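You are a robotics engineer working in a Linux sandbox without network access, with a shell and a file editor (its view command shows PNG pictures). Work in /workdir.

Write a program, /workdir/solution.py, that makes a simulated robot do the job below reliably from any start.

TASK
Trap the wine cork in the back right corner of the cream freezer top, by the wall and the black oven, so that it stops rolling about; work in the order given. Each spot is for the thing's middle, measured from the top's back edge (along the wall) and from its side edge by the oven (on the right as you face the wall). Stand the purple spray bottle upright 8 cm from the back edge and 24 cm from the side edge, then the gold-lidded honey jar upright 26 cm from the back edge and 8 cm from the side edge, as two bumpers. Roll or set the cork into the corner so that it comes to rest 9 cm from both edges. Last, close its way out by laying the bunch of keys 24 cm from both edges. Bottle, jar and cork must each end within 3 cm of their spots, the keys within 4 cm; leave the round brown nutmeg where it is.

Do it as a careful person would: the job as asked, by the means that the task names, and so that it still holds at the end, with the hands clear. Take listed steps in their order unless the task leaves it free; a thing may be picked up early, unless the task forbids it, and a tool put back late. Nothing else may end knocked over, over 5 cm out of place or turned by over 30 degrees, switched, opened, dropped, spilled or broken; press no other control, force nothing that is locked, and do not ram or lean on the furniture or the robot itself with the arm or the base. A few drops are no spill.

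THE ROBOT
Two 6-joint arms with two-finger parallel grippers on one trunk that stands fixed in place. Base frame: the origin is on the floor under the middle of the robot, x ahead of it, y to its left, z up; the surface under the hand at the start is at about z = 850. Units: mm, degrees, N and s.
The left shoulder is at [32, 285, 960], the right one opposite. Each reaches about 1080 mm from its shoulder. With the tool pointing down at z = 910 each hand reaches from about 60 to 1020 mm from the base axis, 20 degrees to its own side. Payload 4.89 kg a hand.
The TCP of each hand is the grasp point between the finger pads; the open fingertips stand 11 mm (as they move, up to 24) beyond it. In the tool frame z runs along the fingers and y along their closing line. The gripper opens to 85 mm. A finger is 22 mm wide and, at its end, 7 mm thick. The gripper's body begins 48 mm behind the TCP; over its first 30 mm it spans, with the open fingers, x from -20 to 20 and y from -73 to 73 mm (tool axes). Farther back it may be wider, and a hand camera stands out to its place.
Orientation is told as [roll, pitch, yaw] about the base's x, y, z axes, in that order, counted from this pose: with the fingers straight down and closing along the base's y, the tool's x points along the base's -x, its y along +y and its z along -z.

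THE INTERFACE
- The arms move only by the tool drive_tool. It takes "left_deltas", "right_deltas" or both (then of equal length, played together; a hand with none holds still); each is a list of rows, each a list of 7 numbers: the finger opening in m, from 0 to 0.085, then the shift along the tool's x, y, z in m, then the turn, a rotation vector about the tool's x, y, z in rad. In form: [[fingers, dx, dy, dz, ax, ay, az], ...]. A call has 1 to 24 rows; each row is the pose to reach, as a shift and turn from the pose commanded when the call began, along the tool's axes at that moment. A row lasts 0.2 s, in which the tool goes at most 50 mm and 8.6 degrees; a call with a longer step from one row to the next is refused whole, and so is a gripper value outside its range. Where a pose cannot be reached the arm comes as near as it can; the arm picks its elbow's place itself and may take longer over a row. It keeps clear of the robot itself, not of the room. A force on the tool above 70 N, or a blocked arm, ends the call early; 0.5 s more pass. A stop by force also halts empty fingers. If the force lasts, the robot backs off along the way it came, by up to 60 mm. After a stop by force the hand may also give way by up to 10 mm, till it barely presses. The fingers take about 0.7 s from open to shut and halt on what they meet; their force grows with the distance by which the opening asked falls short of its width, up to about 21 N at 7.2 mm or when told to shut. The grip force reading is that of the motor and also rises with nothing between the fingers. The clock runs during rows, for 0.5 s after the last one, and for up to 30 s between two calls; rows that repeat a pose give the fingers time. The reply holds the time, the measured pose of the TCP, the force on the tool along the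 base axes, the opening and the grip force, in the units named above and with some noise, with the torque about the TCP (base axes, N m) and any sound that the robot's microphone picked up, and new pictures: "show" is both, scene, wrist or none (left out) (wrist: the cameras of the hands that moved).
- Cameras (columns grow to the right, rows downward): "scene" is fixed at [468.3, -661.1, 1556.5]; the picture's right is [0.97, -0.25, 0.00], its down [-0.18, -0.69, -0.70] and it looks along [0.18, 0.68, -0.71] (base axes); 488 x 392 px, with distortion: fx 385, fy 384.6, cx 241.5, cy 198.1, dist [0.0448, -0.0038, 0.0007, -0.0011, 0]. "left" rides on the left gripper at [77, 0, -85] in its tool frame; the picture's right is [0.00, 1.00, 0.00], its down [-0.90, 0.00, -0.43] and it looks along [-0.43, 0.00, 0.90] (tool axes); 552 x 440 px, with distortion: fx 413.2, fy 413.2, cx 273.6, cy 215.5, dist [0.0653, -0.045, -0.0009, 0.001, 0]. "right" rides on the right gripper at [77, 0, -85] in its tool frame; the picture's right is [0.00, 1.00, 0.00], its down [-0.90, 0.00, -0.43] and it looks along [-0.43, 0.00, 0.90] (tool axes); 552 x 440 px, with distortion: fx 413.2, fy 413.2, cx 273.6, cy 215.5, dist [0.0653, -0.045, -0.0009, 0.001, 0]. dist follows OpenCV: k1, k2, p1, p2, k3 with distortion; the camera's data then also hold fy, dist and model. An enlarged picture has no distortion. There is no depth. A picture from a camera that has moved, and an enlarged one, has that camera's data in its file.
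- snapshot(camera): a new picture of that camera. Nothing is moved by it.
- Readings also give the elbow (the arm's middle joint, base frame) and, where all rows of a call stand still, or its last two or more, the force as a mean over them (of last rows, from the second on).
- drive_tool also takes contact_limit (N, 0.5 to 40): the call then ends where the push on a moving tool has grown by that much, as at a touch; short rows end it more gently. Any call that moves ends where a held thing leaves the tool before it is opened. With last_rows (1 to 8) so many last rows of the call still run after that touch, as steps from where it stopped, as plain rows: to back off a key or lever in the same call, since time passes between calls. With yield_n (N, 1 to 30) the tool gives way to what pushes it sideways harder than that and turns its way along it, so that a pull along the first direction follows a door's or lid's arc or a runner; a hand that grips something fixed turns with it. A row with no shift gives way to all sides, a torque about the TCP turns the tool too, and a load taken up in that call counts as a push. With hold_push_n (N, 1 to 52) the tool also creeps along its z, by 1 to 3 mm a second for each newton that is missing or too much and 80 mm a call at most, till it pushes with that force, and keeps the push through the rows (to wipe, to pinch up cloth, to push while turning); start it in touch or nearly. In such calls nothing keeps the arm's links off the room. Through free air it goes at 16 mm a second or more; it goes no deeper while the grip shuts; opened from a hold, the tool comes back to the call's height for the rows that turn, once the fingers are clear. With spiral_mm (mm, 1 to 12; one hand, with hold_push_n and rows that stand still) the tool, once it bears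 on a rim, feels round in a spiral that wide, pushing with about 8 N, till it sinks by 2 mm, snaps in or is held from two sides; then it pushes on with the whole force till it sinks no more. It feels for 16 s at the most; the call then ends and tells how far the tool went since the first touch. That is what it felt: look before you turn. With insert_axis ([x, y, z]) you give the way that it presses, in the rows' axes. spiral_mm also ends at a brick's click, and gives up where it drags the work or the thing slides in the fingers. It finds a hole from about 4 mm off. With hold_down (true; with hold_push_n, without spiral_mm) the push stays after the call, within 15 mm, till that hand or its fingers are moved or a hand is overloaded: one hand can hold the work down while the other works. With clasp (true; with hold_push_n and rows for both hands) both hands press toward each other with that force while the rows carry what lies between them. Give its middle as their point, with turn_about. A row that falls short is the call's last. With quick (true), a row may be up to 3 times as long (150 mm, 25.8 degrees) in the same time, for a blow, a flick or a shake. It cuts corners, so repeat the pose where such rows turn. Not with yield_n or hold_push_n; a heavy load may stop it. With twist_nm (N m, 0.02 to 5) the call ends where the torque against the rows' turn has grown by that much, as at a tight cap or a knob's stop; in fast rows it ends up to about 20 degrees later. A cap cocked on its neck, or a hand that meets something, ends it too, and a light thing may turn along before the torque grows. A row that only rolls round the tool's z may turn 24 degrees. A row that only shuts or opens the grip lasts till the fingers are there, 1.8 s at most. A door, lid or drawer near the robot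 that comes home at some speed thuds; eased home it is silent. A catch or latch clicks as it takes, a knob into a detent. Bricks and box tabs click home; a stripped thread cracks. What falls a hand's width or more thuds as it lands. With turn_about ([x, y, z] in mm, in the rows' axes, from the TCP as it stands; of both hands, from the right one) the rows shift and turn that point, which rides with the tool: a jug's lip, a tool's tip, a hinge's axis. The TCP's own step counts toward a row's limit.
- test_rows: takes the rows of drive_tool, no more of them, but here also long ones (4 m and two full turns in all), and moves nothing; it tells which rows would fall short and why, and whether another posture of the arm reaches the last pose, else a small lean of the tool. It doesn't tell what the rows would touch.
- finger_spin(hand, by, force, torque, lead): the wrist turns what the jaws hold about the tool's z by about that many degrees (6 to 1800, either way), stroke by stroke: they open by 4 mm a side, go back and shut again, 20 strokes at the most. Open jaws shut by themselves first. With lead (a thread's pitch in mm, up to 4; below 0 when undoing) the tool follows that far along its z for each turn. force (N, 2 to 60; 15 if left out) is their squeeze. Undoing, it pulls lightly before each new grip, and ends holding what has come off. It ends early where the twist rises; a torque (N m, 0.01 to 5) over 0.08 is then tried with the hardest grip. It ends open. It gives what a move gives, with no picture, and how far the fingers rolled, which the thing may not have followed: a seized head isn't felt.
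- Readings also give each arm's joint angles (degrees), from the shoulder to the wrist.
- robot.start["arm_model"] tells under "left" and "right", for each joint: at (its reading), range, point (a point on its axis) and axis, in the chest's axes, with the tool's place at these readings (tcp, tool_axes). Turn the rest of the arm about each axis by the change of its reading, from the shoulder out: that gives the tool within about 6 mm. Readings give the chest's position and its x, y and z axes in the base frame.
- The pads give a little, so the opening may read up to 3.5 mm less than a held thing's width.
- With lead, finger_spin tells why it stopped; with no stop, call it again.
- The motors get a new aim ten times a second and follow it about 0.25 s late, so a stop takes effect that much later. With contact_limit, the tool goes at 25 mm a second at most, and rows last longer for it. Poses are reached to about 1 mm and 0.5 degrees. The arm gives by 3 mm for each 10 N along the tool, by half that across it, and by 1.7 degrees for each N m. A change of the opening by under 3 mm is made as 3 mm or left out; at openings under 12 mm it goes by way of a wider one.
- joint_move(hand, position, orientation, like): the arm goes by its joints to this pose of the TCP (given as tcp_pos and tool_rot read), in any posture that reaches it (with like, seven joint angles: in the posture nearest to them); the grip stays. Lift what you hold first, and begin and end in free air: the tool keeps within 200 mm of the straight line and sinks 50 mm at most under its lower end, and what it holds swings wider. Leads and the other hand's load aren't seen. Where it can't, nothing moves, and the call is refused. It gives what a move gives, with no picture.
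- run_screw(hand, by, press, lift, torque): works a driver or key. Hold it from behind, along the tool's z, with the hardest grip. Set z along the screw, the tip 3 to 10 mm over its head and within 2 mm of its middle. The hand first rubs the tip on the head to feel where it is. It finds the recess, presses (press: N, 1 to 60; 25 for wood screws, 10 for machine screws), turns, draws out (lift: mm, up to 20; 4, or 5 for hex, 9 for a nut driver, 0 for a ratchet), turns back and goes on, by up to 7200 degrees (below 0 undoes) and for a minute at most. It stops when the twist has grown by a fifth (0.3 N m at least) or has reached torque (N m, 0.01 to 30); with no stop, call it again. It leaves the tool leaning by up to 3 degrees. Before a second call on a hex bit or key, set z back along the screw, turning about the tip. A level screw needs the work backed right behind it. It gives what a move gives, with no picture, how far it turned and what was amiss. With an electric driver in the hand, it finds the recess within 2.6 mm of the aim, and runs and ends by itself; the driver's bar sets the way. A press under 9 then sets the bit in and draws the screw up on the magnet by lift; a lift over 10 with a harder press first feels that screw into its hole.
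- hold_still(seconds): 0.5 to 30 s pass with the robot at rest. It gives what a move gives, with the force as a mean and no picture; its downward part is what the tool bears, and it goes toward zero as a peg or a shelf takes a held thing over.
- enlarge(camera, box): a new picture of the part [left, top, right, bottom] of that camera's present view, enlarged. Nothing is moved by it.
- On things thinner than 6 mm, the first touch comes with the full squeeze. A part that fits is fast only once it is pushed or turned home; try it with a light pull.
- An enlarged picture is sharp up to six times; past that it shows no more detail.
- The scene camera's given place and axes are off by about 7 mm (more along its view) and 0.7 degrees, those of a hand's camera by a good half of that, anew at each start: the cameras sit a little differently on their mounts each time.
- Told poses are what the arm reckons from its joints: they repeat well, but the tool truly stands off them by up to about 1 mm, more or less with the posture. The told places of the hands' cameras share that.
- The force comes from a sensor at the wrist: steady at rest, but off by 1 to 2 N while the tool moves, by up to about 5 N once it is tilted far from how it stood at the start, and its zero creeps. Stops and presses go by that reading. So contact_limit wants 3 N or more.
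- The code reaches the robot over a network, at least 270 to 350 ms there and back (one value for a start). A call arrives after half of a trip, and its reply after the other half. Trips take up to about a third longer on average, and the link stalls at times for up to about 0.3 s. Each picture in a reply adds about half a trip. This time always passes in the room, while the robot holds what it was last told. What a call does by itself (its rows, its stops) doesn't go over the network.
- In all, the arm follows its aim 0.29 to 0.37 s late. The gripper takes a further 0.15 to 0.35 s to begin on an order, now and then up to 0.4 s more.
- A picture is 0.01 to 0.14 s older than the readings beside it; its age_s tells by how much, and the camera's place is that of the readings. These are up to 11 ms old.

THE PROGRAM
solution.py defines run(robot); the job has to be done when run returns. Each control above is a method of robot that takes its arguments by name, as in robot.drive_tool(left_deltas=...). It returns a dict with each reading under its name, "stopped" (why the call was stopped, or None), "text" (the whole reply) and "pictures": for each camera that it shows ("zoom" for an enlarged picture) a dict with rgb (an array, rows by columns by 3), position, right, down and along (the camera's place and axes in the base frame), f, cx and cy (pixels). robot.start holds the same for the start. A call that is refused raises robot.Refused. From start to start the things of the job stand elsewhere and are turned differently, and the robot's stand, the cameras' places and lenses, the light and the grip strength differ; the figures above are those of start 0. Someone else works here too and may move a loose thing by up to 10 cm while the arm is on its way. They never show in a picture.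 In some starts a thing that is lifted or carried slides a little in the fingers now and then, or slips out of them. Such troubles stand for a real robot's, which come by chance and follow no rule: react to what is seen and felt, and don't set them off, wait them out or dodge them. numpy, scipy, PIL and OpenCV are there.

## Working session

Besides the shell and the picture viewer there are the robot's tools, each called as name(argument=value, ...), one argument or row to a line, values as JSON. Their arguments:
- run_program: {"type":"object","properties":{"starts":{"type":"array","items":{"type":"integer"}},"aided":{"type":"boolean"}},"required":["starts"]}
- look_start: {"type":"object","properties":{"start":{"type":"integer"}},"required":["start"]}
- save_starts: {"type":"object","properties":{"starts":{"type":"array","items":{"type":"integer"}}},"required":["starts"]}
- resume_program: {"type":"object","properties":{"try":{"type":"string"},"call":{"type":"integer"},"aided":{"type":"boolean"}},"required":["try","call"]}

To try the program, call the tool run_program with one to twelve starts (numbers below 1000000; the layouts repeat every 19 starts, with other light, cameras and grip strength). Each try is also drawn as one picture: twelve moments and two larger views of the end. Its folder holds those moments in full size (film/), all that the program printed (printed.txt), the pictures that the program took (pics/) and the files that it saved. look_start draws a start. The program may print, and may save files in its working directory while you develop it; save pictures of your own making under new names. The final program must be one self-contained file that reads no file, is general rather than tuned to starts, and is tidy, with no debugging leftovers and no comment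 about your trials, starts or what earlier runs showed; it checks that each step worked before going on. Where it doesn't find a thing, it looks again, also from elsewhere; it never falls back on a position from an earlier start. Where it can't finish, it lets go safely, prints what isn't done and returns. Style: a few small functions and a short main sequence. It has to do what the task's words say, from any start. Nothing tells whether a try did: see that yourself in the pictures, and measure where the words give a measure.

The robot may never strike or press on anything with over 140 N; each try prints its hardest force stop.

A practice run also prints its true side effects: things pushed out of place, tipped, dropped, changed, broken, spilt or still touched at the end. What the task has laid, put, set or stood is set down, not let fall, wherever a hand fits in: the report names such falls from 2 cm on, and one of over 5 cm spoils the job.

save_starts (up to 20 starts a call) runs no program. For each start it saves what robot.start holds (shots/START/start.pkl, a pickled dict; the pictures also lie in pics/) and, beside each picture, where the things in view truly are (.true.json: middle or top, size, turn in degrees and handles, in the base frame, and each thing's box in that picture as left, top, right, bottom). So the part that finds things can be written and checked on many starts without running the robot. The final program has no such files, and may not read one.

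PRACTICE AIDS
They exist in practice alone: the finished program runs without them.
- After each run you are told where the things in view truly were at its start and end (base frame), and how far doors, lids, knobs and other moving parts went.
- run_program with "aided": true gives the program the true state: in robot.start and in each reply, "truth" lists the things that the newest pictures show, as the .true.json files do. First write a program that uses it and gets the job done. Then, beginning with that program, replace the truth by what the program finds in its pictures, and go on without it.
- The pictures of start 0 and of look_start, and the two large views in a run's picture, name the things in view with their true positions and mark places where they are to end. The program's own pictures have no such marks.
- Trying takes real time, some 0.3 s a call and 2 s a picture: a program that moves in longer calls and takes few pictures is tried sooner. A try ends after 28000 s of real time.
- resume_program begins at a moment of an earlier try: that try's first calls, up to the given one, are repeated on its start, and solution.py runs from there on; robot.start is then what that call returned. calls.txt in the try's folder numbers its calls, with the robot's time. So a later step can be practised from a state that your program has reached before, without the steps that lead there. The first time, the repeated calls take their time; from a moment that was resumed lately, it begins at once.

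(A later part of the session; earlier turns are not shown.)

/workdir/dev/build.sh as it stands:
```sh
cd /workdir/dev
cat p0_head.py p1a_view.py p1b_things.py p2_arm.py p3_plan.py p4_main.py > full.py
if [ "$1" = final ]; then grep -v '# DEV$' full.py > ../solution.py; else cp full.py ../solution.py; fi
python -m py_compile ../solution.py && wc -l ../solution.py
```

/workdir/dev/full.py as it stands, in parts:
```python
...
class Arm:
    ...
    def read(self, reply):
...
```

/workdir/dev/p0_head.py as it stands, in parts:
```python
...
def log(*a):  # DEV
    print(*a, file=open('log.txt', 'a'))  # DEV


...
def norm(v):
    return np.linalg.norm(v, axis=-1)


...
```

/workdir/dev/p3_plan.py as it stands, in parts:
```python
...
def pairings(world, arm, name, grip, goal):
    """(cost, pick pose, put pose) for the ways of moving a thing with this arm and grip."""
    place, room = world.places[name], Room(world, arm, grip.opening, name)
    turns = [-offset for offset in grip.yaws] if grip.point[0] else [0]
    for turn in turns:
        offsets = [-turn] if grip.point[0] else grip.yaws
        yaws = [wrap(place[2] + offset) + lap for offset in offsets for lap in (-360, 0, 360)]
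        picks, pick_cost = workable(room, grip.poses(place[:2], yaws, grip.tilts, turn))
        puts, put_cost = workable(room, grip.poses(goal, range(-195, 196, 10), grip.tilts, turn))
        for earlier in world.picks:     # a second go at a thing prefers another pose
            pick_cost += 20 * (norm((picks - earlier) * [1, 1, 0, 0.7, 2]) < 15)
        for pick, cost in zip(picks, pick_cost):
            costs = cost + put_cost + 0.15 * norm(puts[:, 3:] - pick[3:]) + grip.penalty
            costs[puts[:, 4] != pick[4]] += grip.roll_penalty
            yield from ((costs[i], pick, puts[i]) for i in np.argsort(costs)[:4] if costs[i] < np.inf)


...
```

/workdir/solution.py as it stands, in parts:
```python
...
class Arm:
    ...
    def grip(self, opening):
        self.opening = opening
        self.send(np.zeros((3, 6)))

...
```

```bash
cd /workdir/runs; cat > /tmp/marg.py <<'EOF'
import re,glob,numpy as np
from collections import defaultdict
pat=re.compile(r'^    (\w+) \[\s*([-\d.]+)\s+([-\d.]+)\s+([-\d.]+)\s*\] uv .* fit ([-\d.]+) share ([-\d.]+)')
false=defaultdict(list); conf=defaultdict(list); allg=defaultdict(list)
for f in sorted(glob.glob('01[12]_start*/log.txt')):
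    L=open(f).read().split('\n')
    rows=[(i,m[1],np.array([float(m[2]),float(m[3])]),float(m[5]),float(m[6])) for i,l in enumerate(L) if (m:=pat.match(l))]
    nut=next(r[2] for r in rows if r[1]=='nutmeg')
    for i,n,xy,fit,sh in rows:
        g=fit-(1-sh)
        if n=='cork' and np.linalg.norm(xy-nut)<25: false['cork@nutmeg'].append((round(g,2),f[:12],i))
        if n=='nutmeg' and np.linalg.norm(xy-nut)>25: false['nutmeg elsewhere'].append((round(g,2),f[:12],i))
    # grade of the wanted look
    for i,l in enumerate(L):
        if l.startswith('OFF'):
            n=l.split()[1]
            r=[r for r in rows if r[0]<i and r[1]==n][-1]
            allg[n].append((round(r[3]-(1-r[4]),2),f[:12],r[0]))
        m=re.match(r'    confirm (\w+) \[\s*([-\d.]+)\s+([-\d.]+)\s*\] fit ([-\d.]+)',l)
        if m: conf[m[1]].append((float(m[4]),round(np.hypot(float(m[2]),float(m[3])),1),f[:12]))
for k,v in false.items(): print(k,len(v),sorted(v)[::-1][:6])
for k,v in allg.items(): print('wanted',k,len(v),sorted(v)[:5])
for k,v in conf.items(): print('confirm',k,len(v),sorted(v)[:5], sorted(v,key=lambda t:-t[1])[:5])
EOF
python3 /tmp/marg.py; grep -h "OTHER MOVED" 01[12]_start*/log.txt; grep -h "fit_top 5" 01[12]_start*/log.txt | sed 's/.*support//' | tr '\n' ' '
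```

```text
cork@nutmeg 15 [(0.3, '011_start5/l', 158), (0.25, '012_start100', 122), (0.23, '012_start106', 129), (0.15, '011_start11/', 238), (0.14, '012_start111', 122), (0.13, '011_start18/', 69)]
nutmeg elsewhere 31 [(0.36, '011_start34/', 198), (0.32, '012_start110', 149), (0.25, '012_start111', 156), (0.14, '012_start111', 202), (0.1, '012_start110', 156), (0.07, '011_start10/', 160)]
wanted bottle 149 [(0.32, '011_start6/l', 38), (0.33, '011_start34/', 39), (0.33, '012_start101', 38), (0.4, '011_start4/l', 39), (0.42, '011_start10/', 38)]
wanted jar 115 [(0.88, '011_start34/', 110), (0.88, '012_start106', 128), (0.89, '011_start34/', 139), (0.89, '011_start34/', 169), (0.89, '011_start34/', 202)]
wanted cork 80 [(0.65, '012_start111', 249), (0.66, '012_start111', 208), (0.68, '011_start16/', 212), (0.72, '012_start103', 203), (0.73, '011_start16/', 172)]
wanted keys 51 [(0.74, '012_start103', 209), (0.75, '012_start102', 231), (0.8, '012_start105', 210), (0.8, '012_start107', 231), (0.81, '012_start110', 169)]
confirm bottle 68 [(0.54, np.float64(0.3), '011_start18/'), (0.54, np.float64(0.4), '011_start17/'), (0.56, np.float64(0.2), '012_start104'), (0.57, np.float64(0.1), '012_start107'), (0.58, np.float64(0.2), '011_start17/')] [(0.86, np.float64(8.3), '012_start110'), (0.75, np.float64(7.6), '012_start106'), (0.71, np.float64(7.3), '012_start109'), (0.58, np.float64(5.2), '011_start18/'), (0.59, np.float64(4.7), '012_start107')]
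confirm jar 68 [(0.55, np.float64(0.0), '012_start111'), (0.64, np.float64(7.2), '012_start111'), (0.72, np.float64(0.3), '012_start105'), (0.73, np.float64(0.4), '012_start105'), (0.74, np.float64(0.9), '011_start34/')] [(0.92, np.float64(70.8), '012_start100'), (0.95, np.float64(70.7), '011_start16/'), (0.93, np.float64(58.6), '012_start106'), (0.64, np.float64(7.2), '012_start111'), (0.96, np.float64(5.9), '011_start18/')]
confirm cork 58 [(0.0, np.float64(211.7), '011_start11/'), (0.0, np.float64(266.5), '011_start34/'), (0.42, np.float64(0.7), '011_start16/'), (0.51, np.float64(2.1), '011_start16/'), (0.53, np.float64(0.4), '011_start12/')] [(0.0, np.float64(266.5), '011_start34/'), (0.0, np.float64(211.7), '011_start11/'), (0.82, np.float64(9.9), '012_start110'), (0.88, np.float64(8.0), '012_start111'), (0.66, np.float64(6.7), '012_start111')]
confirm keys 54 [(0.58, np.float64(1.7), '011_start34/'), (0.65, np.float64(1.3), '011_start32/'), (0.67, np.float64(1.3), '012_start110'), (0.67, np.float64(2.0), '012_start106'), (0.68, np.float64(1.5), '011_start6/l')] [(0.81, np.float64(5.3), '011_start6/l'), (0.87, np.float64(5.2), '012_start107'), (0.82, np.float64(5.0), '012_start106'), (0.81, np.float64(4.3), '011_start5/l'), (0.8, np.float64(4.2), '012_start101')]
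OTHER MOVED cork [678.  -9.   0.] [643.  42. 303.]
 [ 70.  70. 236.]  [ 89.  73. 198.]  [ 93.  82. 279.]  [ 80.  56. 267.]  [ 69.  81. 234.]  [ 61.  84. 235.]  [ 84.  93. 253.]  [ 90.  70. 170.]  [ 90.  51. 250.]  [ 82.  68. 284.]  [102.  75. 212.]  [107.  77. 282.]  [ 89.  74. 283.]  [ 94.  65. 265.]  [ 89.  90. 211.]  [ 65.  63. 277.]  [105.  57. 294.]  [ 90.  63. 237.]  [ 90.  73. 212.]  [ 96.  81. 264.]  [ 94.  92. 249.]  [106.  76. 287.]  [ 98.  52. 174.]  [ 82.  45. 270.] 
```

```bash
cd /workdir/dev; python3 - <<'EOF'
def sub(f, a, b):
    s = open(f).read()
    assert s.count(a) == 1, (f, a, s.count(a))
    open(f, 'w').write(s.replace(a, b))
sub('p3_plan.py', '''    """(cost, pick pose, put pose) for the ways of moving a thing with this arm and grip."""
''', '''    """(cost, pick pose, put pose) for the ways of moving a thing with this arm and grip.

    A thing that is held off its middle is planned for each way round in the fingers.
    """
''')
EOF
sh build.sh final; grep -n -i "DEV\|log(\|open(\|pickle\|SHOTS\|truth\|start [0-9]\|trial" ../solution.py; python3 - <<'EOF'
import ast,re
src=open('/workdir/solution.py').read()
t=ast.parse(src)
names=[n.name for n in ast.walk(t) if isinstance(n,(ast.FunctionDef,ast.ClassDef))]
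names+=[x.id for n in t.body if isinstance(n,ast.Assign) for tg in n.targets for x in ast.walk(tg) if isinstance(x,ast.Name)]
names+=[a.asname or a.name for n in t.body if isinstance(n,(ast.Import,ast.ImportFrom)) for a in n.names]
names+=[n.attr for n in ast.walk(t) if isinstance(n,ast.Attribute) and isinstance(n.ctx,ast.Store)]
print('used once only:',[n for n in set(names) if len(re.findall(r'\b'+n+r'\b',src))<2])
print('longest functions:',sorted(((n.end_lineno-n.lineno+1,n.name) for n in ast.walk(t) if isinstance(n,ast.FunctionDef)),reverse=True)[:6])
print('4 blank lines:', '\n\n\n\n' in src, 'max line', max(map(len,src.split('\n'))))
EOF
tail -42 ../solution.py; md5sum ../solution.py
```

```text
938 ../solution.py
130:        r, g, b = np.log(cv2.GaussianBlur(picture["rgb"].astype(np.float32), (0, 0), 0.8) + 4).transpose(2, 0, 1)
used once only: ['run']
longest functions: [(27, 'fit_top'), (25, 'links'), (24, 'route'), (19, 'survey'), (18, 'pairings'), (18, 'drive')]
4 blank lines: False max line 117
        raise
    try:
        carry(plan)
    finally:
        set_down(world, plan)
        let_go(world, plan)


def first_astray(world):
    """Look at the things in the order of work, as far as the first that is not on its spot."""
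    for name in SPOTS:
        world.locate(name)
        if name in world.astray():
            break
    return next(iter(world.astray()), None)


def arrange(world):
    """Move one thing after the other; before each move and at the end, see that the earlier ones have stayed."""
    for _ in range(MOST_MOVES):
        try:
            name = first_astray(world)
            if name is None:
                return
            world.tries[name] += 1
            move(world, next_move(world, name))
        except Trouble as trouble:
            print(f"Looking again: {trouble}.")
    raise Impasse("too many moves have gone wrong")


def run(robot):
    world = World(robot)
    try:
        world.survey()
        arrange(world)
    except (Impasse, Trouble, robot.Refused) as trouble:
        print(f"Stopped: {trouble}. Not known to be in place: {', '.join(world.astray()) or 'nothing'}.")
    try:
        world.park()
    except (Trouble, robot.Refused) as trouble:
        print(f"The hands are not parked: {trouble}.")
18bbddddab873eab4f58e3737a8f6467  ../solution.py
```

run_program(
  starts=[209,210,211,212,213,214,215,216,217,218,219,220],
)

```text
start 209: the program ran to its end; ended at 340 s after 112 calls; force stops 0; side effects: none; picture: runs/013_start209/film.png
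truly, at the start (base frame, mm): spray bottle middle [830.0, -195.0, 943.0], turned -38.0 degrees; freezer top top [661.0, -39.0, 850.0], turned -135.0 degrees; honey jar middle [553.0, -182.0, 900.0], turned -147.0 degrees; cork middle [692.0, -106.0, 860.0], turned 2.0 degrees; key bunch middle [755.0, 177.0, 856.0], turned -99.0 degrees; eighth door key middle [719.0, 146.0, 855.0], turned to 0.0 degrees (shut -14.0, open 14.0); seventh door key middle [718.0, 153.0, 851.0], turned to 0.0 degrees (shut -14.0, open 14.0); fifth door key middle [742.0, 121.0, 855.0], turned to 0.0 degrees (shut -14.0, open 14.0); sixth door key middle [754.0, 120.0, 858.0], turned to 0.0 degrees (shut -14.0, open 14.0); fourth door key middle [749.0, 120.0, 851.0], turned to 0.0 degrees (shut -14.0, open 14.0); spray trigger middle [806.0, -177.0, 991.0], turned to -0.0 degrees (shut 0.0, open 20.0); third door key middle [783.0, 154.0, 858.0], turned to -0.0 degrees (shut -14.0, open 14.0); second door key middle [782.0, 138.0, 855.0], turned to -0.0 degrees (shut -14.0, open 14.0); first door key middle [784.0, 147.0, 851.0], turned to 0.0 degrees (shut -14.0, open 14.0); nutmeg middle [704.0, -244.0, 858.0], turned -135.0 degrees
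truly, at the end (base frame, mm): spray bottle middle [837.0, 85.0, 943.0], turned 5.0 degrees; freezer top top [661.0, -39.0, 850.0], turned -135.0 degrees; honey jar middle [827.0, -154.0, 900.0], turned -145.0 degrees; cork middle [941.0, -28.0, 860.0], turned 25.0 degrees; key bunch middle [732.0, -14.0, 856.0], turned -106.0 degrees
truly, parts that move: eighth door key turns from -14 (shut) to 14 (open) degrees: 0 at the start, 0 to 0 on the way, -0 at the end; seventh door key turns from -14 (shut) to 14 (open) degrees: 0 at the start, -0.2 to 0 on the way, -0.2 at the end; fifth door key turns from -14 (shut) to 14 (open) degrees: 0 at the start, 0 to 0 on the way, -0 at the end; sixth door key turns from -14 (shut) to 14 (open) degrees: 0 at the start, 0 to 0 on the way, -0 at the end; fourth door key turns from -14 (shut) to 14 (open) degrees: 0 at the start, -0.2 to 0 on the way, -0.2 at the end; spray trigger turns from 0 (shut) to 20 (open) degrees: -0 at the start, -0 to -0 on the way, -0 at the end; third door key turns from -14 (shut) to 14 (open) degrees: -0 at the start, -0 to -0 on the way, -0 at the end; second door key turns from -14 (shut) to 14 (open) degrees: -0 at the start, -0 to -0 on the way, -0 at the end

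start 210: the program ran to its end; ended at 349 s after 114 calls; force stops 0; side effects: none; picture: runs/013_start210/film.png
truly, at the start (base frame, mm): spray bottle middle [765.0, 89.0, 943.0], turned -26.0 degrees; freezer top top [661.0, -39.0, 850.0], turned -135.0 degrees; honey jar middle [442.0, -149.0, 900.0], turned 11.0 degrees; cork middle [561.0, -301.0, 860.0], turned -79.0 degrees; key bunch middle [680.0, 162.0, 856.0], turned -102.0 degrees; spray trigger middle [739.0, 102.0, 991.0], turned to -0.0 degrees (shut 0.0, open 20.0); eighth door key middle [641.0, 133.0, 855.0], turned to 0.0 degrees (shut -14.0, open 14.0); seventh door key middle [641.0, 140.0, 851.0], turned to 0.0 degrees (shut -14.0, open 14.0); fifth door key middle [663.0, 107.0, 855.0], turned to 0.0 degrees (shut -14.0, open 14.0); third door key middle [706.0, 137.0, 858.0], turned to -0.0 degrees (shut -14.0, open 14.0); sixth door key middle [675.0, 105.0, 858.0], turned to 0.0 degrees (shut -14.0, open 14.0); nutmeg middle [628.0, -320.0, 858.0], turned -135.0 degrees; fourth door key middle [670.0, 105.0, 851.0], turned to 0.0 degrees (shut -14.0, open 14.0); second door key middle [704.0, 122.0, 855.0], turned to -0.0 degrees (shut -14.0, open 14.0); first door key middle [707.0, 131.0, 851.0], turned to 0.0 degrees (shut -14.0, open 14.0); dishwasher power button middle [679.0, -540.0, 768.0], slid to -0.0 (shut 0.0, open 3.0)
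truly, at the end (base frame, mm): spray bottle middle [833.0, 83.0, 943.0], turned 5.0 degrees; freezer top top [661.0, -39.0, 850.0], turned -135.0 degrees; honey jar middle [823.0, -158.0, 900.0], turned 11.0 degrees; cork middle [930.0, -35.0, 860.0], turned -75.0 degrees; key bunch middle [730.0, -13.0, 856.0], turned -105.0 degrees; nutmeg middle [628.0, -320.0, 858.0], turned -135.0 degrees
truly, parts that move: spray trigger turns from 0 (shut) to 20 (open) degrees: -0 at the start, -0 to -0 on the way, -0 at the end; eighth door key turns from -14 (shut) to 14 (open) degrees: 0 at the start, 0 to 0 on the way, -0 at the end; seventh door key turns from -14 (shut) to 14 (open) degrees: 0 at the start, 0 to 0.1 on the way, 0.1 at the end; fifth door key turns from -14 (shut) to 14 (open) degrees: 0 at the start, 0 to 0 on the way, -0 at the end; third door key turns from -14 (shut) to 14 (open) degrees: -0 at the start, -0 to -0 on the way, 0 at the end; sixth door key turns from -14 (shut) to 14 (open) degrees: 0 at the start, 0 to 0 on the way, -0 at the end; fourth door key turns from -14 (shut) to 14 (open) degrees: 0 at the start, 0 to 0 on the way, 0 at the end; second door key turns from -14 (shut) to 14 (open) degrees: -0 at the start, -0 to -0 on the way, -0 at the end

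start 211: the program ran to its end; ended at 341 s after 117 calls; force stops 0; side effects: none; picture: runs/013_start211/film.png
truly, at the start (base frame, mm): spray bottle middle [757.0, 14.0, 943.0], turned -144.0 degrees; freezer top top [697.0, -74.0, 850.0], turned -135.0 degrees; honey jar middle [542.0, -77.0, 900.0], turned 126.0 degrees; cork middle [651.0, -132.0, 860.0], turned 30.0 degrees; key bunch middle [643.0, 222.0, 856.0], turned -110.0 degrees; eighth door key middle [601.0, 198.0, 855.0], turned to 0.0 degrees (shut -14.0, open 14.0); seventh door key middle [602.0, 205.0, 851.0], turned to 0.0 degrees (shut -14.0, open 14.0); fifth door key middle [620.0, 169.0, 855.0], turned to 0.0 degrees (shut -14.0, open 14.0); sixth door key middle [631.0, 167.0, 858.0], turned to 0.0 degrees (shut -14.0, open 14.0); fourth door key middle [626.0, 167.0, 851.0], turned to 0.0 degrees (shut -14.0, open 14.0); third door key middle [666.0, 194.0, 858.0], turned to -0.0 degrees (shut -14.0, open 14.0); second door key middle [662.0, 179.0, 855.0], turned to -0.0 degrees (shut -14.0, open 14.0); first door key middle [666.0, 187.0, 851.0], turned to 0.0 degrees (shut -14.0, open 14.0); spray trigger middle [780.0, 31.0, 991.0], turned to -0.0 degrees (shut 0.0, open 20.0); nutmeg middle [678.0, -341.0, 858.0], turned -135.0 degrees
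truly, at the end (base frame, mm): spray bottle middle [878.0, 51.0, 943.0], turned -165.0 degrees; freezer top top [697.0, -74.0, 850.0], turned -135.0 degrees; honey jar middle [861.0, -190.0, 900.0], turned 127.0 degrees; cork middle [971.0, -63.0, 860.0], turned 14.0 degrees; key bunch middle [765.0, -48.0, 856.0], turned -106.0 degrees; nutmeg middle [678.0, -341.0, 858.0], turned -135.0 degrees
truly, parts that move: eighth door key turns from -14 (shut) to 14 (open) degrees: 0 at the start, 0 to 0 on the way, -0 at the end; seventh door key turns from -14 (shut) to 14 (open) degrees: 0 at the start, -0.4 to 0 on the way, -0.4 at the end; fifth door key turns from -14 (shut) to 14 (open) degrees: 0 at the start, 0 to 0 on the way, -0 at the end; sixth door key turns from -14 (shut) to 14 (open) degrees: 0 at the start, 0 to 0 on the way, -0 at the end; fourth door key turns from -14 (shut) to 14 (open) degrees: 0 at the start, -0.3 to 0 on the way, -0.3 at the end; third door key turns from -14 (shut) to 14 (open) degrees: -0 at the start, -0 to -0 on the way, -0 at the end; second door key turns from -14 (shut) to 14 (open) degrees: -0 at the start, -0 to -0 on the way, -0 at the end; first door key turns from -14 (shut) to 14 (open) degrees: 0 at the start, -0.1 to 0 on the way, -0.1 at the end

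start 212: the program ran to its end; ended at 326 s after 113 calls; force stops 0; side effects: none; picture: runs/013_start212/film.png
truly, at the start (base frame, mm): spray bottle middle [946.0, 1.0, 943.0], turned 31.0 degrees; freezer top top [661.0, -39.0, 850.0], turned -135.0 degrees; honey jar middle [545.0, 15.0, 900.0], turned 16.0 degrees; cork middle [595.0, -353.0, 860.0], turned -62.0 degrees; key bunch middle [734.0, 136.0, 856.0], turned -67.0 degrees; nutmeg middle [718.0, -230.0, 858.0], turned -135.0 degrees; seventh door key middle [715.0, 96.0, 851.0], turned to 0.0 degrees (shut -14.0, open 14.0); eighth door key middle [719.0, 90.0, 855.0], turned to 0.0 degrees (shut -14.0, open 14.0); fifth door key middle [752.0, 81.0, 855.0], turned to 0.0 degrees (shut -14.0, open 14.0); third door key middle [769.0, 131.0, 858.0], turned to -0.0 degrees (shut -14.0, open 14.0); sixth door key middle [762.0, 87.0, 858.0], turned to 0.0 degrees (shut -14.0, open 14.0); fourth door key middle [759.0, 84.0, 851.0], turned to 0.0 degrees (shut -14.0, open 14.0); first door key middle [774.0, 126.0, 851.0], turned to 0.0 degrees (shut -14.0, open 14.0); second door key middle [777.0, 117.0, 855.0], turned to -0.0 degrees (shut -14.0, open 14.0)
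truly, at the end (base frame, mm): spray bottle middle [841.0, 83.0, 943.0], turned 25.0 degrees; freezer top top [661.0, -39.0, 850.0], turned -135.0 degrees; honey jar middle [829.0, -154.0, 900.0], turned 17.0 degrees; key bunch middle [724.0, -14.0, 856.0], turned -65.0 degrees
truly, parts that move: seventh door key turns from -14 (shut) to 14 (open) degrees: 0 at the start, -0.2 to 0 on the way, -0.2 at the end; eighth door key turns from -14 (shut) to 14 (open) degrees: 0 at the start, -0.2 to 0 on the way, -0.2 at the end; fifth door key turns from -14 (shut) to 14 (open) degrees: 0 at the start, -0.2 to 0 on the way, -0.2 at the end; third door key turns from -14 (shut) to 14 (open) degrees: -0 at the start, -0.1 to -0 on the way, -0.1 at the end; sixth door key turns from -14 (shut) to 14 (open) degrees: 0 at the start, -0.2 to 0 on the way, -0.2 at the end; fourth door key turns from -14 (shut) to 14 (open) degrees: 0 at the start, -1.2 to 0 on the way, -1.2 at the end; first door key turns from -14 (shut) to 14 (open) degrees: 0 at the start, -0.4 to 0.1 on the way, 0.1 at the end; second door key turns from -14 (shut) to 14 (open) degrees: -0 at the start, -0.2 to -0 on the way, -0.2 at the end

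start 213: the program ran to its end; ended at 385 s after 129 calls; force stops 0; side effects: none; picture: runs/013_start213/film.png
truly, at the start (base frame, mm): spray bottle middle [970.0, -78.0, 943.0], turned 53.0 degrees; freezer top top [697.0, -4.0, 850.0], turned -135.0 degrees; honey jar middle [419.0, -82.0, 900.0], turned -29.0 degrees; cork middle [583.0, -8.0, 860.0], turned -118.0 degrees; key bunch middle [563.0, 192.0, 856.0], turned -91.0 degrees; third door key middle [594.0, 173.0, 858.0], turned to -0.0 degrees (shut -14.0, open 14.0); second door key middle [595.0, 157.0, 855.0], turned to -0.0 degrees (shut -14.0, open 14.0); first door key middle [596.0, 167.0, 851.0], turned to 0.0 degrees (shut -14.0, open 14.0); sixth door key middle [570.0, 136.0, 858.0], turned to 0.0 degrees (shut -14.0, open 14.0); fifth door key middle [558.0, 135.0, 855.0], turned to 0.0 degrees (shut -14.0, open 14.0); eighth door key middle [531.0, 156.0, 855.0], turned to 0.0 degrees (shut -14.0, open 14.0); fourth door key middle [565.0, 134.0, 851.0], turned to 0.0 degrees (shut -14.0, open 14.0); seventh door key middle [529.0, 163.0, 851.0], turned to 0.0 degrees (shut -14.0, open 14.0); nutmeg middle [671.0, -276.0, 858.0], turned -135.0 degrees
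truly, at the end (base frame, mm): spray bottle middle [870.0, 116.0, 943.0], turned 15.0 degrees; freezer top top [697.0, -4.0, 850.0], turned -135.0 degrees; honey jar middle [862.0, -122.0, 900.0], turned -29.0 degrees; cork middle [977.0, 6.0, 860.0], turned -145.0 degrees; key bunch middle [762.0, 19.0, 856.0], turned -85.0 degrees; nutmeg middle [671.0, -276.0, 858.0], turned -135.0 degrees
truly, parts that move: third door key turns from -14 (shut) to 14 (open) degrees: -0 at the start, -0 to -0 on the way, -0 at the end; second door key turns from -14 (shut) to 14 (open) degrees: -0 at the start, -0 to -0 on the way, -0 at the end; first door key turns from -14 (shut) to 14 (open) degrees: 0 at the start, -0.1 to 0 on the way, -0.1 at the end; sixth door key turns from -14 (shut) to 14 (open) degrees: 0 at the start, 0 to 0 on the way, 0 at the end; fifth door key turns from -14 (shut) to 14 (open) degrees: 0 at the start, 0 to 0 on the way, -0 at the end; eighth door key turns from -14 (shut) to 14 (open) degrees: 0 at the start, 0 to 0 on the way, -0 at the end; fourth door key turns from -14 (shut) to 14 (open) degrees: 0 at the start, -0.2 to 0 on the way, -0.2 at the end; seventh door key turns from -14 (shut) to 14 (open) degrees: 0 at the start, -0.2 to 0 on the way, -0.2 at the end
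Looking again: the jar is no longer where it was.

start 214: the program ran to its end; ended at 366 s after 123 calls; force stops 0; side effects: none; picture: runs/013_start214/film.png
truly, at the start (base frame, mm): spray bottle middle [973.0, -13.0, 943.0], turned -97.0 degrees; freezer top top [732.0, -39.0, 850.0], turned -135.0 degrees; honey jar middle [585.0, -112.0, 900.0], turned -118.0 degrees; cork middle [643.0, 64.0, 860.0], turned -138.0 degrees; key bunch middle [774.0, 171.0, 856.0], turned -82.0 degrees; seventh door key middle [745.0, 137.0, 851.0], turned to 0.0 degrees (shut -14.0, open 14.0); eighth door key middle [748.0, 131.0, 855.0], turned to 0.0 degrees (shut -14.0, open 14.0); fifth door key middle [778.0, 114.0, 855.0], turned to 0.0 degrees (shut -14.0, open 14.0); sixth door key middle [789.0, 117.0, 858.0], turned to 0.0 degrees (shut -14.0, open 14.0); fourth door key middle [784.0, 115.0, 851.0], turned to 0.0 degrees (shut -14.0, open 14.0); third door key middle [807.0, 157.0, 858.0], turned to -0.0 degrees (shut -14.0, open 14.0); second door key middle [811.0, 142.0, 855.0], turned to -0.0 degrees (shut -14.0, open 14.0); first door key middle [810.0, 152.0, 851.0], turned to 0.0 degrees (shut -14.0, open 14.0); nutmeg middle [786.0, -233.0, 858.0], turned -135.0 degrees
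truly, at the end (base frame, mm): spray bottle middle [917.0, 92.0, 943.0], turned -125.0 degrees; freezer top top [732.0, -39.0, 850.0], turned -135.0 degrees; honey jar middle [902.0, -153.0, 900.0], turned -120.0 degrees; cork middle [1012.0, -26.0, 860.0], turned -165.0 degrees; key bunch middle [796.0, -12.0, 856.0], turned -75.0 degrees
truly, parts that move: seventh door key turns from -14 (shut) to 14 (open) degrees: 0 at the start, -0.4 to 0 on the way, -0.4 at the end; eighth door key turns from -14 (shut) to 14 (open) degrees: 0 at the start, 0 to 0 on the way, -0 at the end; fifth door key turns from -14 (shut) to 14 (open) degrees: 0 at the start, -0.1 to 0 on the way, -0.1 at the end; sixth door key turns from -14 (shut) to 14 (open) degrees: 0 at the start, -0.1 to 0 on the way, -0.1 at the end; fourth door key turns from -14 (shut) to 14 (open) degrees: 0 at the start, -0.2 to 0 on the way, -0.2 at the end; third door key turns from -14 (shut) to 14 (open) degrees: -0 at the start, -0 to -0 on the way, -0 at the end; second door key turns from -14 (shut) to 14 (open) degrees: -0 at the start, -0 to -0 on the way, -0 at the end; first door key turns from -14 (shut) to 14 (open) degrees: 0 at the start, -0.3 to 0 on the way, -0.3 at the end

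start 215: the program ran to its end; ended at 343 s after 113 calls; force stops 0; side effects: none; picture: runs/013_start215/film.png
truly, at the start (base frame, mm): spray bottle middle [810.0, -214.0, 943.0], turned -56.0 degrees; freezer top top [661.0, -39.0, 850.0], turned -135.0 degrees; honey jar middle [482.0, 20.0, 900.0], turned -55.0 degrees; cork middle [693.0, -105.0, 860.0], turned -164.0 degrees; key bunch middle [647.0, 272.0, 856.0], turned -68.0 degrees; spray trigger middle [794.0, -190.0, 991.0], turned to -0.0 degrees (shut 0.0, open 20.0); nutmeg middle [621.0, -327.0, 858.0], turned -135.0 degrees; eighth door key middle [632.0, 227.0, 855.0], turned to 0.0 degrees (shut -14.0, open 14.0); seventh door key middle [628.0, 232.0, 851.0], turned to 0.0 degrees (shut -14.0, open 14.0); fifth door key middle [665.0, 218.0, 855.0], turned to 0.0 degrees (shut -14.0, open 14.0); sixth door key middle [675.0, 223.0, 858.0], turned to 0.0 degrees (shut -14.0, open 14.0); fourth door key middle [671.0, 220.0, 851.0], turned to 0.0 degrees (shut -14.0, open 14.0); third door key middle [682.0, 267.0, 858.0], turned to -0.0 degrees (shut -14.0, open 14.0); second door key middle [690.0, 253.0, 855.0], turned to -0.0 degrees (shut -14.0, open 14.0); first door key middle [687.0, 262.0, 851.0], turned to 0.0 degrees (shut -14.0, open 14.0)
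truly, at the end (base frame, mm): spray bottle middle [836.0, 84.0, 943.0], turned 5.0 degrees; freezer top top [661.0, -39.0, 850.0], turned -135.0 degrees; honey jar middle [826.0, -155.0, 900.0], turned -52.0 degrees; cork middle [937.0, -28.0, 860.0], turned -154.0 degrees; key bunch middle [722.0, -16.0, 856.0], turned -65.0 degrees; nutmeg middle [621.0, -327.0, 858.0], turned -135.0 degrees
truly, parts that move: spray trigger turns from 0 (shut) to 20 (open) degrees: -0 at the start, -0 to -0 on the way, -0 at the end; eighth door key turns from -14 (shut) to 14 (open) degrees: 0 at the start, 0 to 0 on the way, -0 at the end; seventh door key turns from -14 (shut) to 14 (open) degrees: 0 at the start, -0.1 to 0 on the way, -0.1 at the end; fifth door key turns from -14 (shut) to 14 (open) degrees: 0 at the start, 0 to 0 on the way, -0 at the end; sixth door key turns from -14 (shut) to 14 (open) degrees: 0 at the start, 0 to 0 on the way, -0 at the end; fourth door key turns from -14 (shut) to 14 (open) degrees: 0 at the start, -0.1 to 0 on the way, -0.1 at the end; third door key turns from -14 (shut) to 14 (open) degrees: -0 at the start, -0 to -0 on the way, 0 at the end; second door key turns from -14 (shut) to 14 (open) degrees: -0 at the start, -0 to -0 on the way, -0 at the end

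start 216: the program ran to its end; ended at 355 s after 117 calls; force stops 0; side effects: none; picture: runs/013_start216/film.png
truly, at the start (base frame, mm): spray bottle middle [989.0, -10.0, 943.0], turned 9.0 degrees; freezer top top [661.0, -39.0, 850.0], turned -135.0 degrees; honey jar middle [407.0, -54.0, 900.0], turned -16.0 degrees; cork middle [653.0, -138.0, 860.0], turned -53.0 degrees; key bunch middle [585.0, 175.0, 856.0], turned -107.0 degrees; nutmeg middle [633.0, -315.0, 858.0], turned -135.0 degrees; eighth door key middle [544.0, 149.0, 855.0], turned to 0.0 degrees (shut -14.0, open 14.0); sixth door key middle [575.0, 119.0, 858.0], turned to 0.0 degrees (shut -14.0, open 14.0); seventh door key middle [544.0, 156.0, 851.0], turned to 0.0 degrees (shut -14.0, open 14.0); fifth door key middle [564.0, 121.0, 855.0], turned to 0.0 degrees (shut -14.0, open 14.0); third door key middle [609.0, 148.0, 858.0], turned to -0.0 degrees (shut -14.0, open 14.0); fourth door key middle [570.0, 119.0, 851.0], turned to 0.0 degrees (shut -14.0, open 14.0); second door key middle [606.0, 133.0, 855.0], turned to -0.0 degrees (shut -14.0, open 14.0); first door key middle [609.0, 141.0, 851.0], turned to 0.0 degrees (shut -14.0, open 14.0); dishwasher power button middle [679.0, -540.0, 768.0], slid to -0.0 (shut 0.0, open 3.0); oven door middle [975.0, -520.0, 1052.0], turned to 0.0 degrees (shut 0.0, open 88.0)
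truly, at the end (base frame, mm): spray bottle middle [836.0, 86.0, 943.0], turned 5.0 degrees; freezer top top [661.0, -39.0, 850.0], turned -135.0 degrees; honey jar middle [826.0, -155.0, 900.0], turned -19.0 degrees; cork middle [935.0, -29.0, 860.0], turned 25.0 degrees; key bunch middle [730.0, -14.0, 856.0], turned -105.0 degrees; nutmeg middle [633.0, -315.0, 858.0], turned -135.0 degrees
truly, parts that move: eighth door key turns from -14 (shut) to 14 (open) degrees: 0 at the start, -0.1 to 0 on the way, -0.1 at the end; sixth door key turns from -14 (shut) to 14 (open) degrees: 0 at the start, -0.2 to 0 on the way, -0.2 at the end; seventh door key turns from -14 (shut) to 14 (open) degrees: 0 at the start, -0.5 to 0 on the way, -0.5 at the end; fifth door key turns from -14 (shut) to 14 (open) degrees: 0 at the start, -0.1 to 0 on the way, -0.1 at the end; third door key turns from -14 (shut) to 14 (open) degrees: -0 at the start, -0.1 to -0 on the way, -0.1 at the end; fourth door key turns from -14 (shut) to 14 (open) degrees: 0 at the start, -0.4 to 0 on the way, -0.4 at the end; second door key turns from -14 (shut) to 14 (open) degrees: -0 at the start, -0.2 to -0 on the way, -0.2 at the end; first door key turns from -14 (shut) to 14 (open) degrees: 0 at the start, -0.1 to 0.2 on the way, 0.2 at the end

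start 217: the program ran to its end; ended at 344 s after 114 calls; force stops 0; side effects: none; picture: runs/013_start217/film.png
truly, at the start (base frame, mm): spray bottle middle [847.0, -57.0, 943.0], turned 113.0 degrees; freezer top top [661.0, -39.0, 850.0], turned -135.0 degrees; honey jar middle [617.0, -127.0, 900.0], turned 1.0 degrees; cork middle [537.0, -39.0, 860.0], turned -42.0 degrees; key bunch middle [507.0, 122.0, 856.0], turned -94.0 degrees; nutmeg middle [643.0, -305.0, 858.0], turned -135.0 degrees; third door key middle [537.0, 102.0, 858.0], turned to -0.0 degrees (shut -14.0, open 14.0); first door key middle [539.0, 95.0, 851.0], turned to 0.0 degrees (shut -14.0, open 14.0); second door key middle [537.0, 86.0, 855.0], turned to -0.0 degrees (shut -14.0, open 14.0); seventh door key middle [472.0, 94.0, 851.0], turned to 0.0 degrees (shut -14.0, open 14.0); eighth door key middle [474.0, 88.0, 855.0], turned to 0.0 degrees (shut -14.0, open 14.0); sixth door key middle [511.0, 65.0, 858.0], turned to 0.0 degrees (shut -14.0, open 14.0); fifth door key middle [499.0, 65.0, 855.0], turned to 0.0 degrees (shut -14.0, open 14.0); fourth door key middle [506.0, 64.0, 851.0], turned to 0.0 degrees (shut -14.0, open 14.0); spray trigger middle [858.0, -84.0, 991.0], turned to -0.0 degrees (shut 0.0, open 20.0); oven door middle [975.0, -520.0, 1052.0], turned to 0.0 degrees (shut 0.0, open 88.0)
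truly, at the end (base frame, mm): spray bottle middle [841.0, 85.0, 943.0], turned 165.0 degrees; freezer top top [661.0, -39.0, 850.0], turned -135.0 degrees; honey jar middle [826.0, -157.0, 900.0], turned 1.0 degrees; cork middle [938.0, -29.0, 860.0], turned 25.0 degrees; key bunch middle [728.0, -15.0, 856.0], turned -95.0 degrees; nutmeg middle [643.0, -305.0, 858.0], turned -135.0 degrees
truly, parts that move: third door key turns from -14 (shut) to 14 (open) degrees: -0 at the start, -0.1 to -0 on the way, -0.1 at the end; first door key turns from -14 (shut) to 14 (open) degrees: 0 at the start, -0.3 to 0 on the way, -0.3 at the end; second door key turns from -14 (shut) to 14 (open) degrees: -0 at the start, -0.3 to -0 on the way, -0.3 at the end; seventh door key turns from -14 (shut) to 14 (open) degrees: 0 at the start, -0.4 to 0 on the way, -0.4 at the end; eighth door key turns from -14 (shut) to 14 (open) degrees: 0 at the start, -0.2 to 0 on the way, -0.2 at the end; sixth door key turns from -14 (shut) to 14 (open) degrees: 0 at the start, -0.3 to 0 on the way, -0.3 at the end; fifth door key turns from -14 (shut) to 14 (open) degrees: 0 at the start, -0.2 to 0 on the way, -0.2 at the end; fourth door key turns from -14 (shut) to 14 (open) degrees: 0 at the start, -0.7 to 0 on the way, -0.7 at the end

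start 218: the program ran to its end; ended at 424 s after 152 calls; force stops 0; side effects: none; picture: runs/013_start218/film.png
truly, at the start (base frame, mm): spray bottle middle [796.0, -97.0, 943.0], turned -49.0 degrees; freezer top top [661.0, -109.0, 850.0], turned -135.0 degrees; honey jar middle [392.0, -114.0, 900.0], turned -67.0 degrees; cork middle [596.0, -182.0, 860.0], turned -135.0 degrees; key bunch middle [642.0, 128.0, 856.0], turned -94.0 degrees; nutmeg middle [616.0, -403.0, 858.0], turned -135.0 degrees; eighth door key middle [608.0, 94.0, 855.0], turned to 0.0 degrees (shut -14.0, open 14.0); seventh door key middle [606.0, 100.0, 851.0], turned to 0.0 degrees (shut -14.0, open 14.0); fifth door key middle [633.0, 71.0, 855.0], turned to 0.0 degrees (shut -14.0, open 14.0); sixth door key middle [645.0, 71.0, 858.0], turned to 0.0 degrees (shut -14.0, open 14.0); fourth door key middle [640.0, 70.0, 851.0], turned to 0.0 degrees (shut -14.0, open 14.0); third door key middle [671.0, 107.0, 858.0], turned to -0.0 degrees (shut -14.0, open 14.0); second door key middle [671.0, 91.0, 855.0], turned to -0.0 degrees (shut -14.0, open 14.0); first door key middle [673.0, 101.0, 851.0], turned to 0.0 degrees (shut -14.0, open 14.0); dishwasher power button middle [679.0, -611.0, 768.0], slid to -0.0 (shut 0.0, open 3.0)
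truly, at the end (base frame, mm): spray bottle middle [836.0, 12.0, 943.0], turned -15.0 degrees; freezer top top [661.0, -109.0, 850.0], turned -135.0 degrees; honey jar middle [826.0, -227.0, 900.0], turned -68.0 degrees; cork middle [937.0, -100.0, 860.0], turned 175.0 degrees; key bunch middle [728.0, -89.0, 856.0], turned -95.0 degrees; nutmeg middle [616.0, -403.0, 858.0], turned -135.0 degrees
truly, parts that move: eighth door key turns from -14 (shut) to 14 (open) degrees: 0 at the start, 0 to 0 on the way, -0 at the end; seventh door key turns from -14 (shut) to 14 (open) degrees: 0 at the start, -0.1 to 0 on the way, -0.1 at the end; fifth door key turns from -14 (shut) to 14 (open) degrees: 0 at the start, 0 to 0 on the way, -0 at the end; sixth door key turns from -14 (shut) to 14 (open) degrees: 0 at the start, 0 to 0 on the way, -0 at the end; fourth door key turns from -14 (shut) to 14 (open) degrees: 0 at the start, -0.1 to 0 on the way, -0.1 at the end; third door key turns from -14 (shut) to 14 (open) degrees: -0 at the start, -0 to -0 on the way, 0 at the end; second door key turns from -14 (shut) to 14 (open) degrees: -0 at the start, -0 to -0 on the way, -0 at the end; first door key turns from -14 (shut) to 14 (open) degrees: 0 at the start, 0 to 0.3 on the way, 0.3 at the end
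Looking again: the right arm stopped: fell short.
Looking again: the jar is no longer where it was.
Looking again: the right arm stopped: stopped in row 4 (right hand): the force on the tool changed by as much as was asked; the commanded pose now lies on the row's line, as far along as the tool got.
Looking again: the right arm stopped: stopped in row 5 (right hand): the force on the tool changed by as much as was asked; the commanded pose now lies on the row's line, as far along as the tool got.

start 219: the program ran to its end; ended at 366 s after 121 calls; force stops 0; side effects: none; picture: runs/013_start219/film.png
truly, at the start (base frame, mm): spray bottle middle [843.0, -184.0, 943.0], turned -119.0 degrees; freezer top top [732.0, -39.0, 850.0], turned -135.0 degrees; honey jar middle [557.0, 81.0, 900.0], turned 31.0 degrees; cork middle [660.0, -249.0, 860.0], turned -42.0 degrees; key bunch middle [623.0, 191.0, 856.0], turned -90.0 degrees; third door key middle [654.0, 173.0, 858.0], turned to -0.0 degrees (shut -14.0, open 14.0); eighth door key middle [592.0, 155.0, 855.0], turned to 0.0 degrees (shut -14.0, open 14.0); seventh door key middle [590.0, 161.0, 851.0], turned to 0.0 degrees (shut -14.0, open 14.0); first door key middle [656.0, 167.0, 851.0], turned to 0.0 degrees (shut -14.0, open 14.0); second door key middle [655.0, 157.0, 855.0], turned to -0.0 degrees (shut -14.0, open 14.0); sixth door key middle [630.0, 135.0, 858.0], turned to 0.0 degrees (shut -14.0, open 14.0); fifth door key middle [619.0, 134.0, 855.0], turned to 0.0 degrees (shut -14.0, open 14.0); fourth door key middle [626.0, 134.0, 851.0], turned to 0.0 degrees (shut -14.0, open 14.0); nutmeg middle [724.0, -294.0, 858.0], turned -135.0 degrees
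truly, at the end (base frame, mm): spray bottle middle [911.0, 86.0, 943.0], turned -145.0 degrees; freezer top top [732.0, -39.0, 850.0], turned -135.0 degrees; honey jar middle [896.0, -155.0, 900.0], turned 32.0 degrees; cork middle [1004.0, -30.0, 860.0], turned 17.0 degrees; key bunch middle [796.0, -17.0, 856.0], turned -84.0 degrees
truly, parts that move: third door key turns from -14 (shut) to 14 (open) degrees: -0 at the start, -0 to -0 on the way, -0 at the end; eighth door key turns from -14 (shut) to 14 (open) degrees: 0 at the start, 0 to 0 on the way, 0 at the end; seventh door key turns from -14 (shut) to 14 (open) degrees: 0 at the start, -0.3 to 0 on the way, -0.3 at the end; first door key turns from -14 (shut) to 14 (open) degrees: 0 at the start, -0.1 to 0.1 on the way, 0.1 at the end; second door key turns from -14 (shut) to 14 (open) degrees: -0 at the start, -0 to -0 on the way, 0 at the end; sixth door key turns from -14 (shut) to 14 (open) degrees: 0 at the start, 0 to 0 on the way, 0 at the end; fifth door key turns from -14 (shut) to 14 (open) degrees: 0 at the start, 0 to 0 on the way, 0 at the end; fourth door key turns from -14 (shut) to 14 (open) degrees: 0 at the start, -0.2 to 0.1 on the way, -0.2 at the end

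start 220: the program ran to its end; ended at 446 s after 155 calls; force stops 0; side effects: none; picture: runs/013_start220/film.png
truly, at the start (base frame, mm): spray bottle middle [857.0, -74.0, 943.0], turned 75.0 degrees; freezer top top [732.0, -39.0, 850.0], turned -135.0 degrees; honey jar middle [482.0, 52.0, 900.0], turned 74.0 degrees; cork middle [750.0, 60.0, 860.0], turned 178.0 degrees; key bunch middle [684.0, 195.0, 856.0], turned -72.0 degrees; third door key middle [719.0, 187.0, 858.0], turned to -0.0 degrees (shut -14.0, open 14.0); first door key middle [723.0, 182.0, 851.0], turned to 0.0 degrees (shut -14.0, open 14.0); second door key middle [725.0, 173.0, 855.0], turned to -0.0 degrees (shut -14.0, open 14.0); seventh door key middle [662.0, 157.0, 851.0], turned to 0.0 degrees (shut -14.0, open 14.0); eighth door key middle [666.0, 151.0, 855.0], turned to 0.0 degrees (shut -14.0, open 14.0); sixth door key middle [708.0, 144.0, 858.0], turned to 0.0 degrees (shut -14.0, open 14.0); fifth door key middle [698.0, 139.0, 855.0], turned to 0.0 degrees (shut -14.0, open 14.0); fourth door key middle [704.0, 141.0, 851.0], turned to 0.0 degrees (shut -14.0, open 14.0); spray trigger middle [850.0, -102.0, 991.0], turned to -0.0 degrees (shut 0.0, open 20.0); nutmeg middle [799.0, -220.0, 858.0], turned -135.0 degrees
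truly, at the end (base frame, mm): spray bottle middle [909.0, 83.0, 943.0], turned 55.0 degrees; freezer top top [732.0, -39.0, 850.0], turned -135.0 degrees; honey jar middle [897.0, -155.0, 900.0], turned 73.0 degrees; cork middle [1006.0, -28.0, 860.0], turned -165.0 degrees; key bunch middle [793.0, -13.0, 856.0], turned -75.0 degrees
truly, parts that move: third door key turns from -14 (shut) to 14 (open) degrees: -0 at the start, -1.6 to -0 on the way, -1.6 at the end; first door key turns from -14 (shut) to 14 (open) degrees: 0 at the start, -0.1 to 14 on the way, 14 at the end; second door key turns from -14 (shut) to 14 (open) degrees: -0 at the start, -0 to 0.7 on the way, 0.6 at the end; seventh door key turns from -14 (shut) to 14 (open) degrees: 0 at the start, -0.1 to 2.4 on the way, 2 at the end; eighth door key turns from -14 (shut) to 14 (open) degrees: 0 at the start, -0.5 to 0 on the way, -0.5 at the end; sixth door key turns from -14 (shut) to 14 (open) degrees: 0 at the start, 0 to 0.6 on the way, 0.4 at the end; fifth door key turns from -14 (shut) to 14 (open) degrees: 0 at the start, -0.1 to 0 on the way, -0.1 at the end; fourth door key turns from -14 (shut) to 14 (open) degrees: 0 at the start, -0.3 to 13.7 on the way, 13.2 at the end
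Looking again: the cork is no longer where it was.
Looking again: the left arm stopped: stopped in row 13 (left hand): the held thing left the tool; the commanded pose is now the measured one.
```

View /workdir/runs/013_start218/film.png

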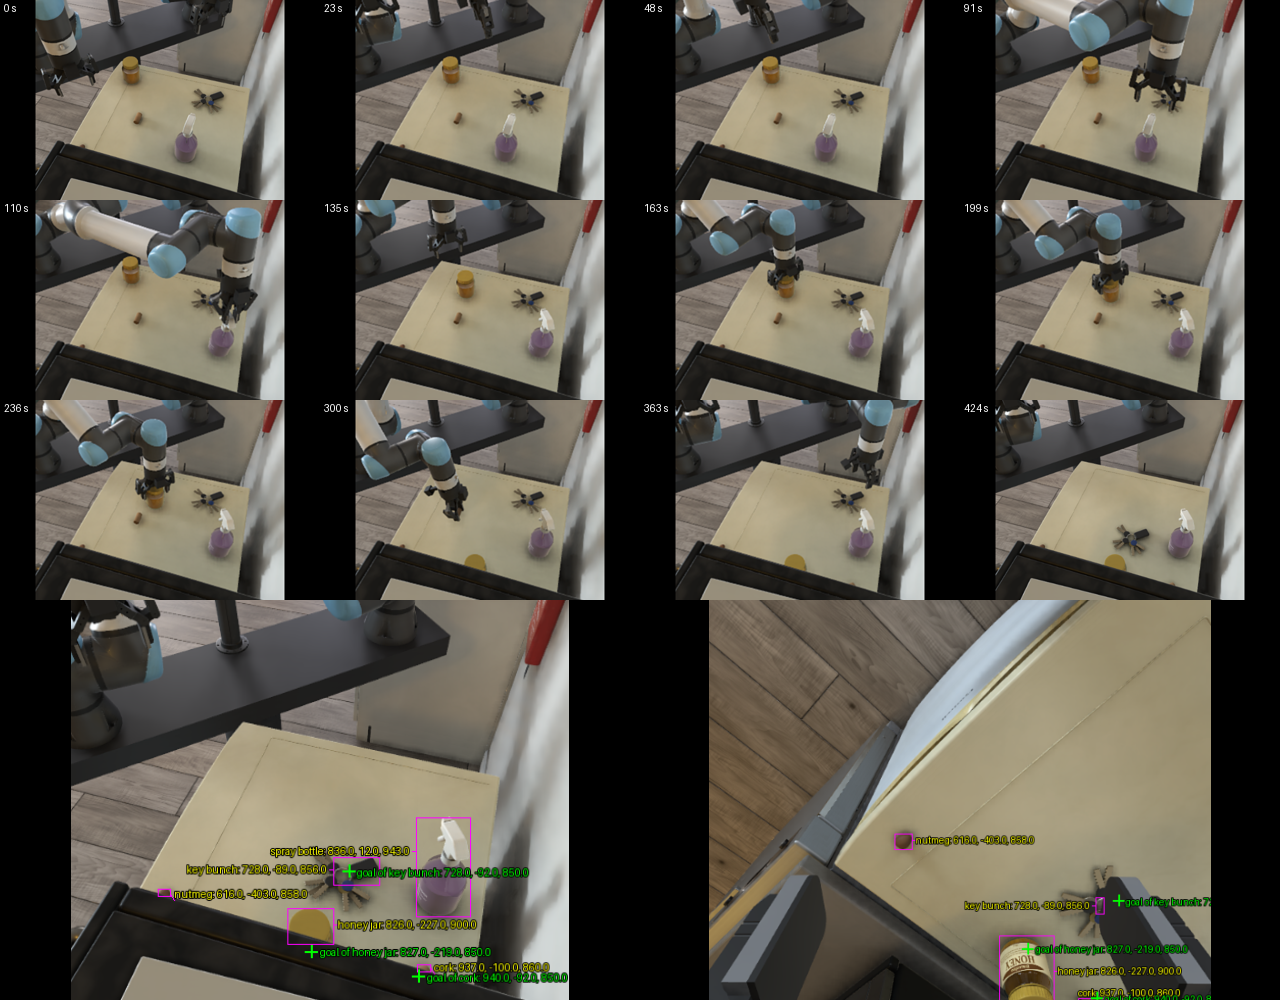

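```bash
cd /workdir/runs; ls 013_start212/pics | tail -8; sed -n 1,5p 013_start218/calls.txt | cut -c1-300; wc -l 013_start218/calls.txt; cut -c1-200 013_start218/calls.txt | sed -n 36,100p
```

```text
133_left.json
133_left.png
135_left.json
135_left.png
137_left.json
137_left.png
140_left.json
140_left.png
1 3.5 s drive_tool
2 6.5 s drive_tool
3 10.0 s drive_tool
4 10.3 s snapshot
5 14.7 s drive_tool
152 013_start218/calls.txt
36 100.6 s drive_tool
37 102.2 s drive_tool
38 103.9 s drive_tool
39 109.7 s drive_tool
40 111.8 s drive_tool
41 113.9 s drive_tool
42 116.1 s drive_tool
43 121.3 s drive_tool
44 121.6 s snapshot
45 127.1 s drive_tool
46 127.5 s snapshot
47 132.7 s drive_tool
48 133.1 s snapshot
49 135.1 s drive_tool
50 139.7 s drive_tool
51 140.1 s snapshot
52 145.6 s drive_tool
53 145.9 s snapshot
54 148.8 s drive_tool
55 149.2 s snapshot
56 154.6 s drive_tool
57 154.9 s snapshot
58 157.2 s drive_tool
59 157.5 s snapshot
60 161.2 s drive_tool
61 163.0 s drive_tool
62 165.2 s drive_tool
63 166.8 s drive_tool
64 168.6 s drive_tool
65 171.1 s drive_tool
66 173.0 s drive_tool
67 175.7 s drive_tool
68 180.8 s drive_tool
69 181.2 s snapshot
70 186.0 s drive_tool
71 186.3 s snapshot
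72 192.1 s drive_tool
73 192.4 s snapshot
74 194.6 s drive_tool
75 194.9 s snapshot
76 198.7 s drive_tool
77 200.5 s drive_tool
78 203.3 s drive_tool
79 204.8 s drive_tool
80 206.6 s drive_tool
81 209.3 s drive_tool
82 211.2 s drive_tool
83 213.8 s drive_tool
84 218.7 s drive_tool
85 219.0 s snapshot
86 223.6 s drive_tool
87 223.9 s snapshot
88 229.2 s drive_tool
89 229.6 s snapshot
90 231.8 s drive_tool
91 232.2 s snapshot
92 236.0 s drive_tool
93 237.7 s drive_tool
94 239.7 s drive_tool
95 241.3 s drive_tool
96 243.1 s drive_tool
97 250.8 s drive_tool
98 258.1 s drive_tool
99 261.7 s drive_tool
100 263.7 s drive_tool
```

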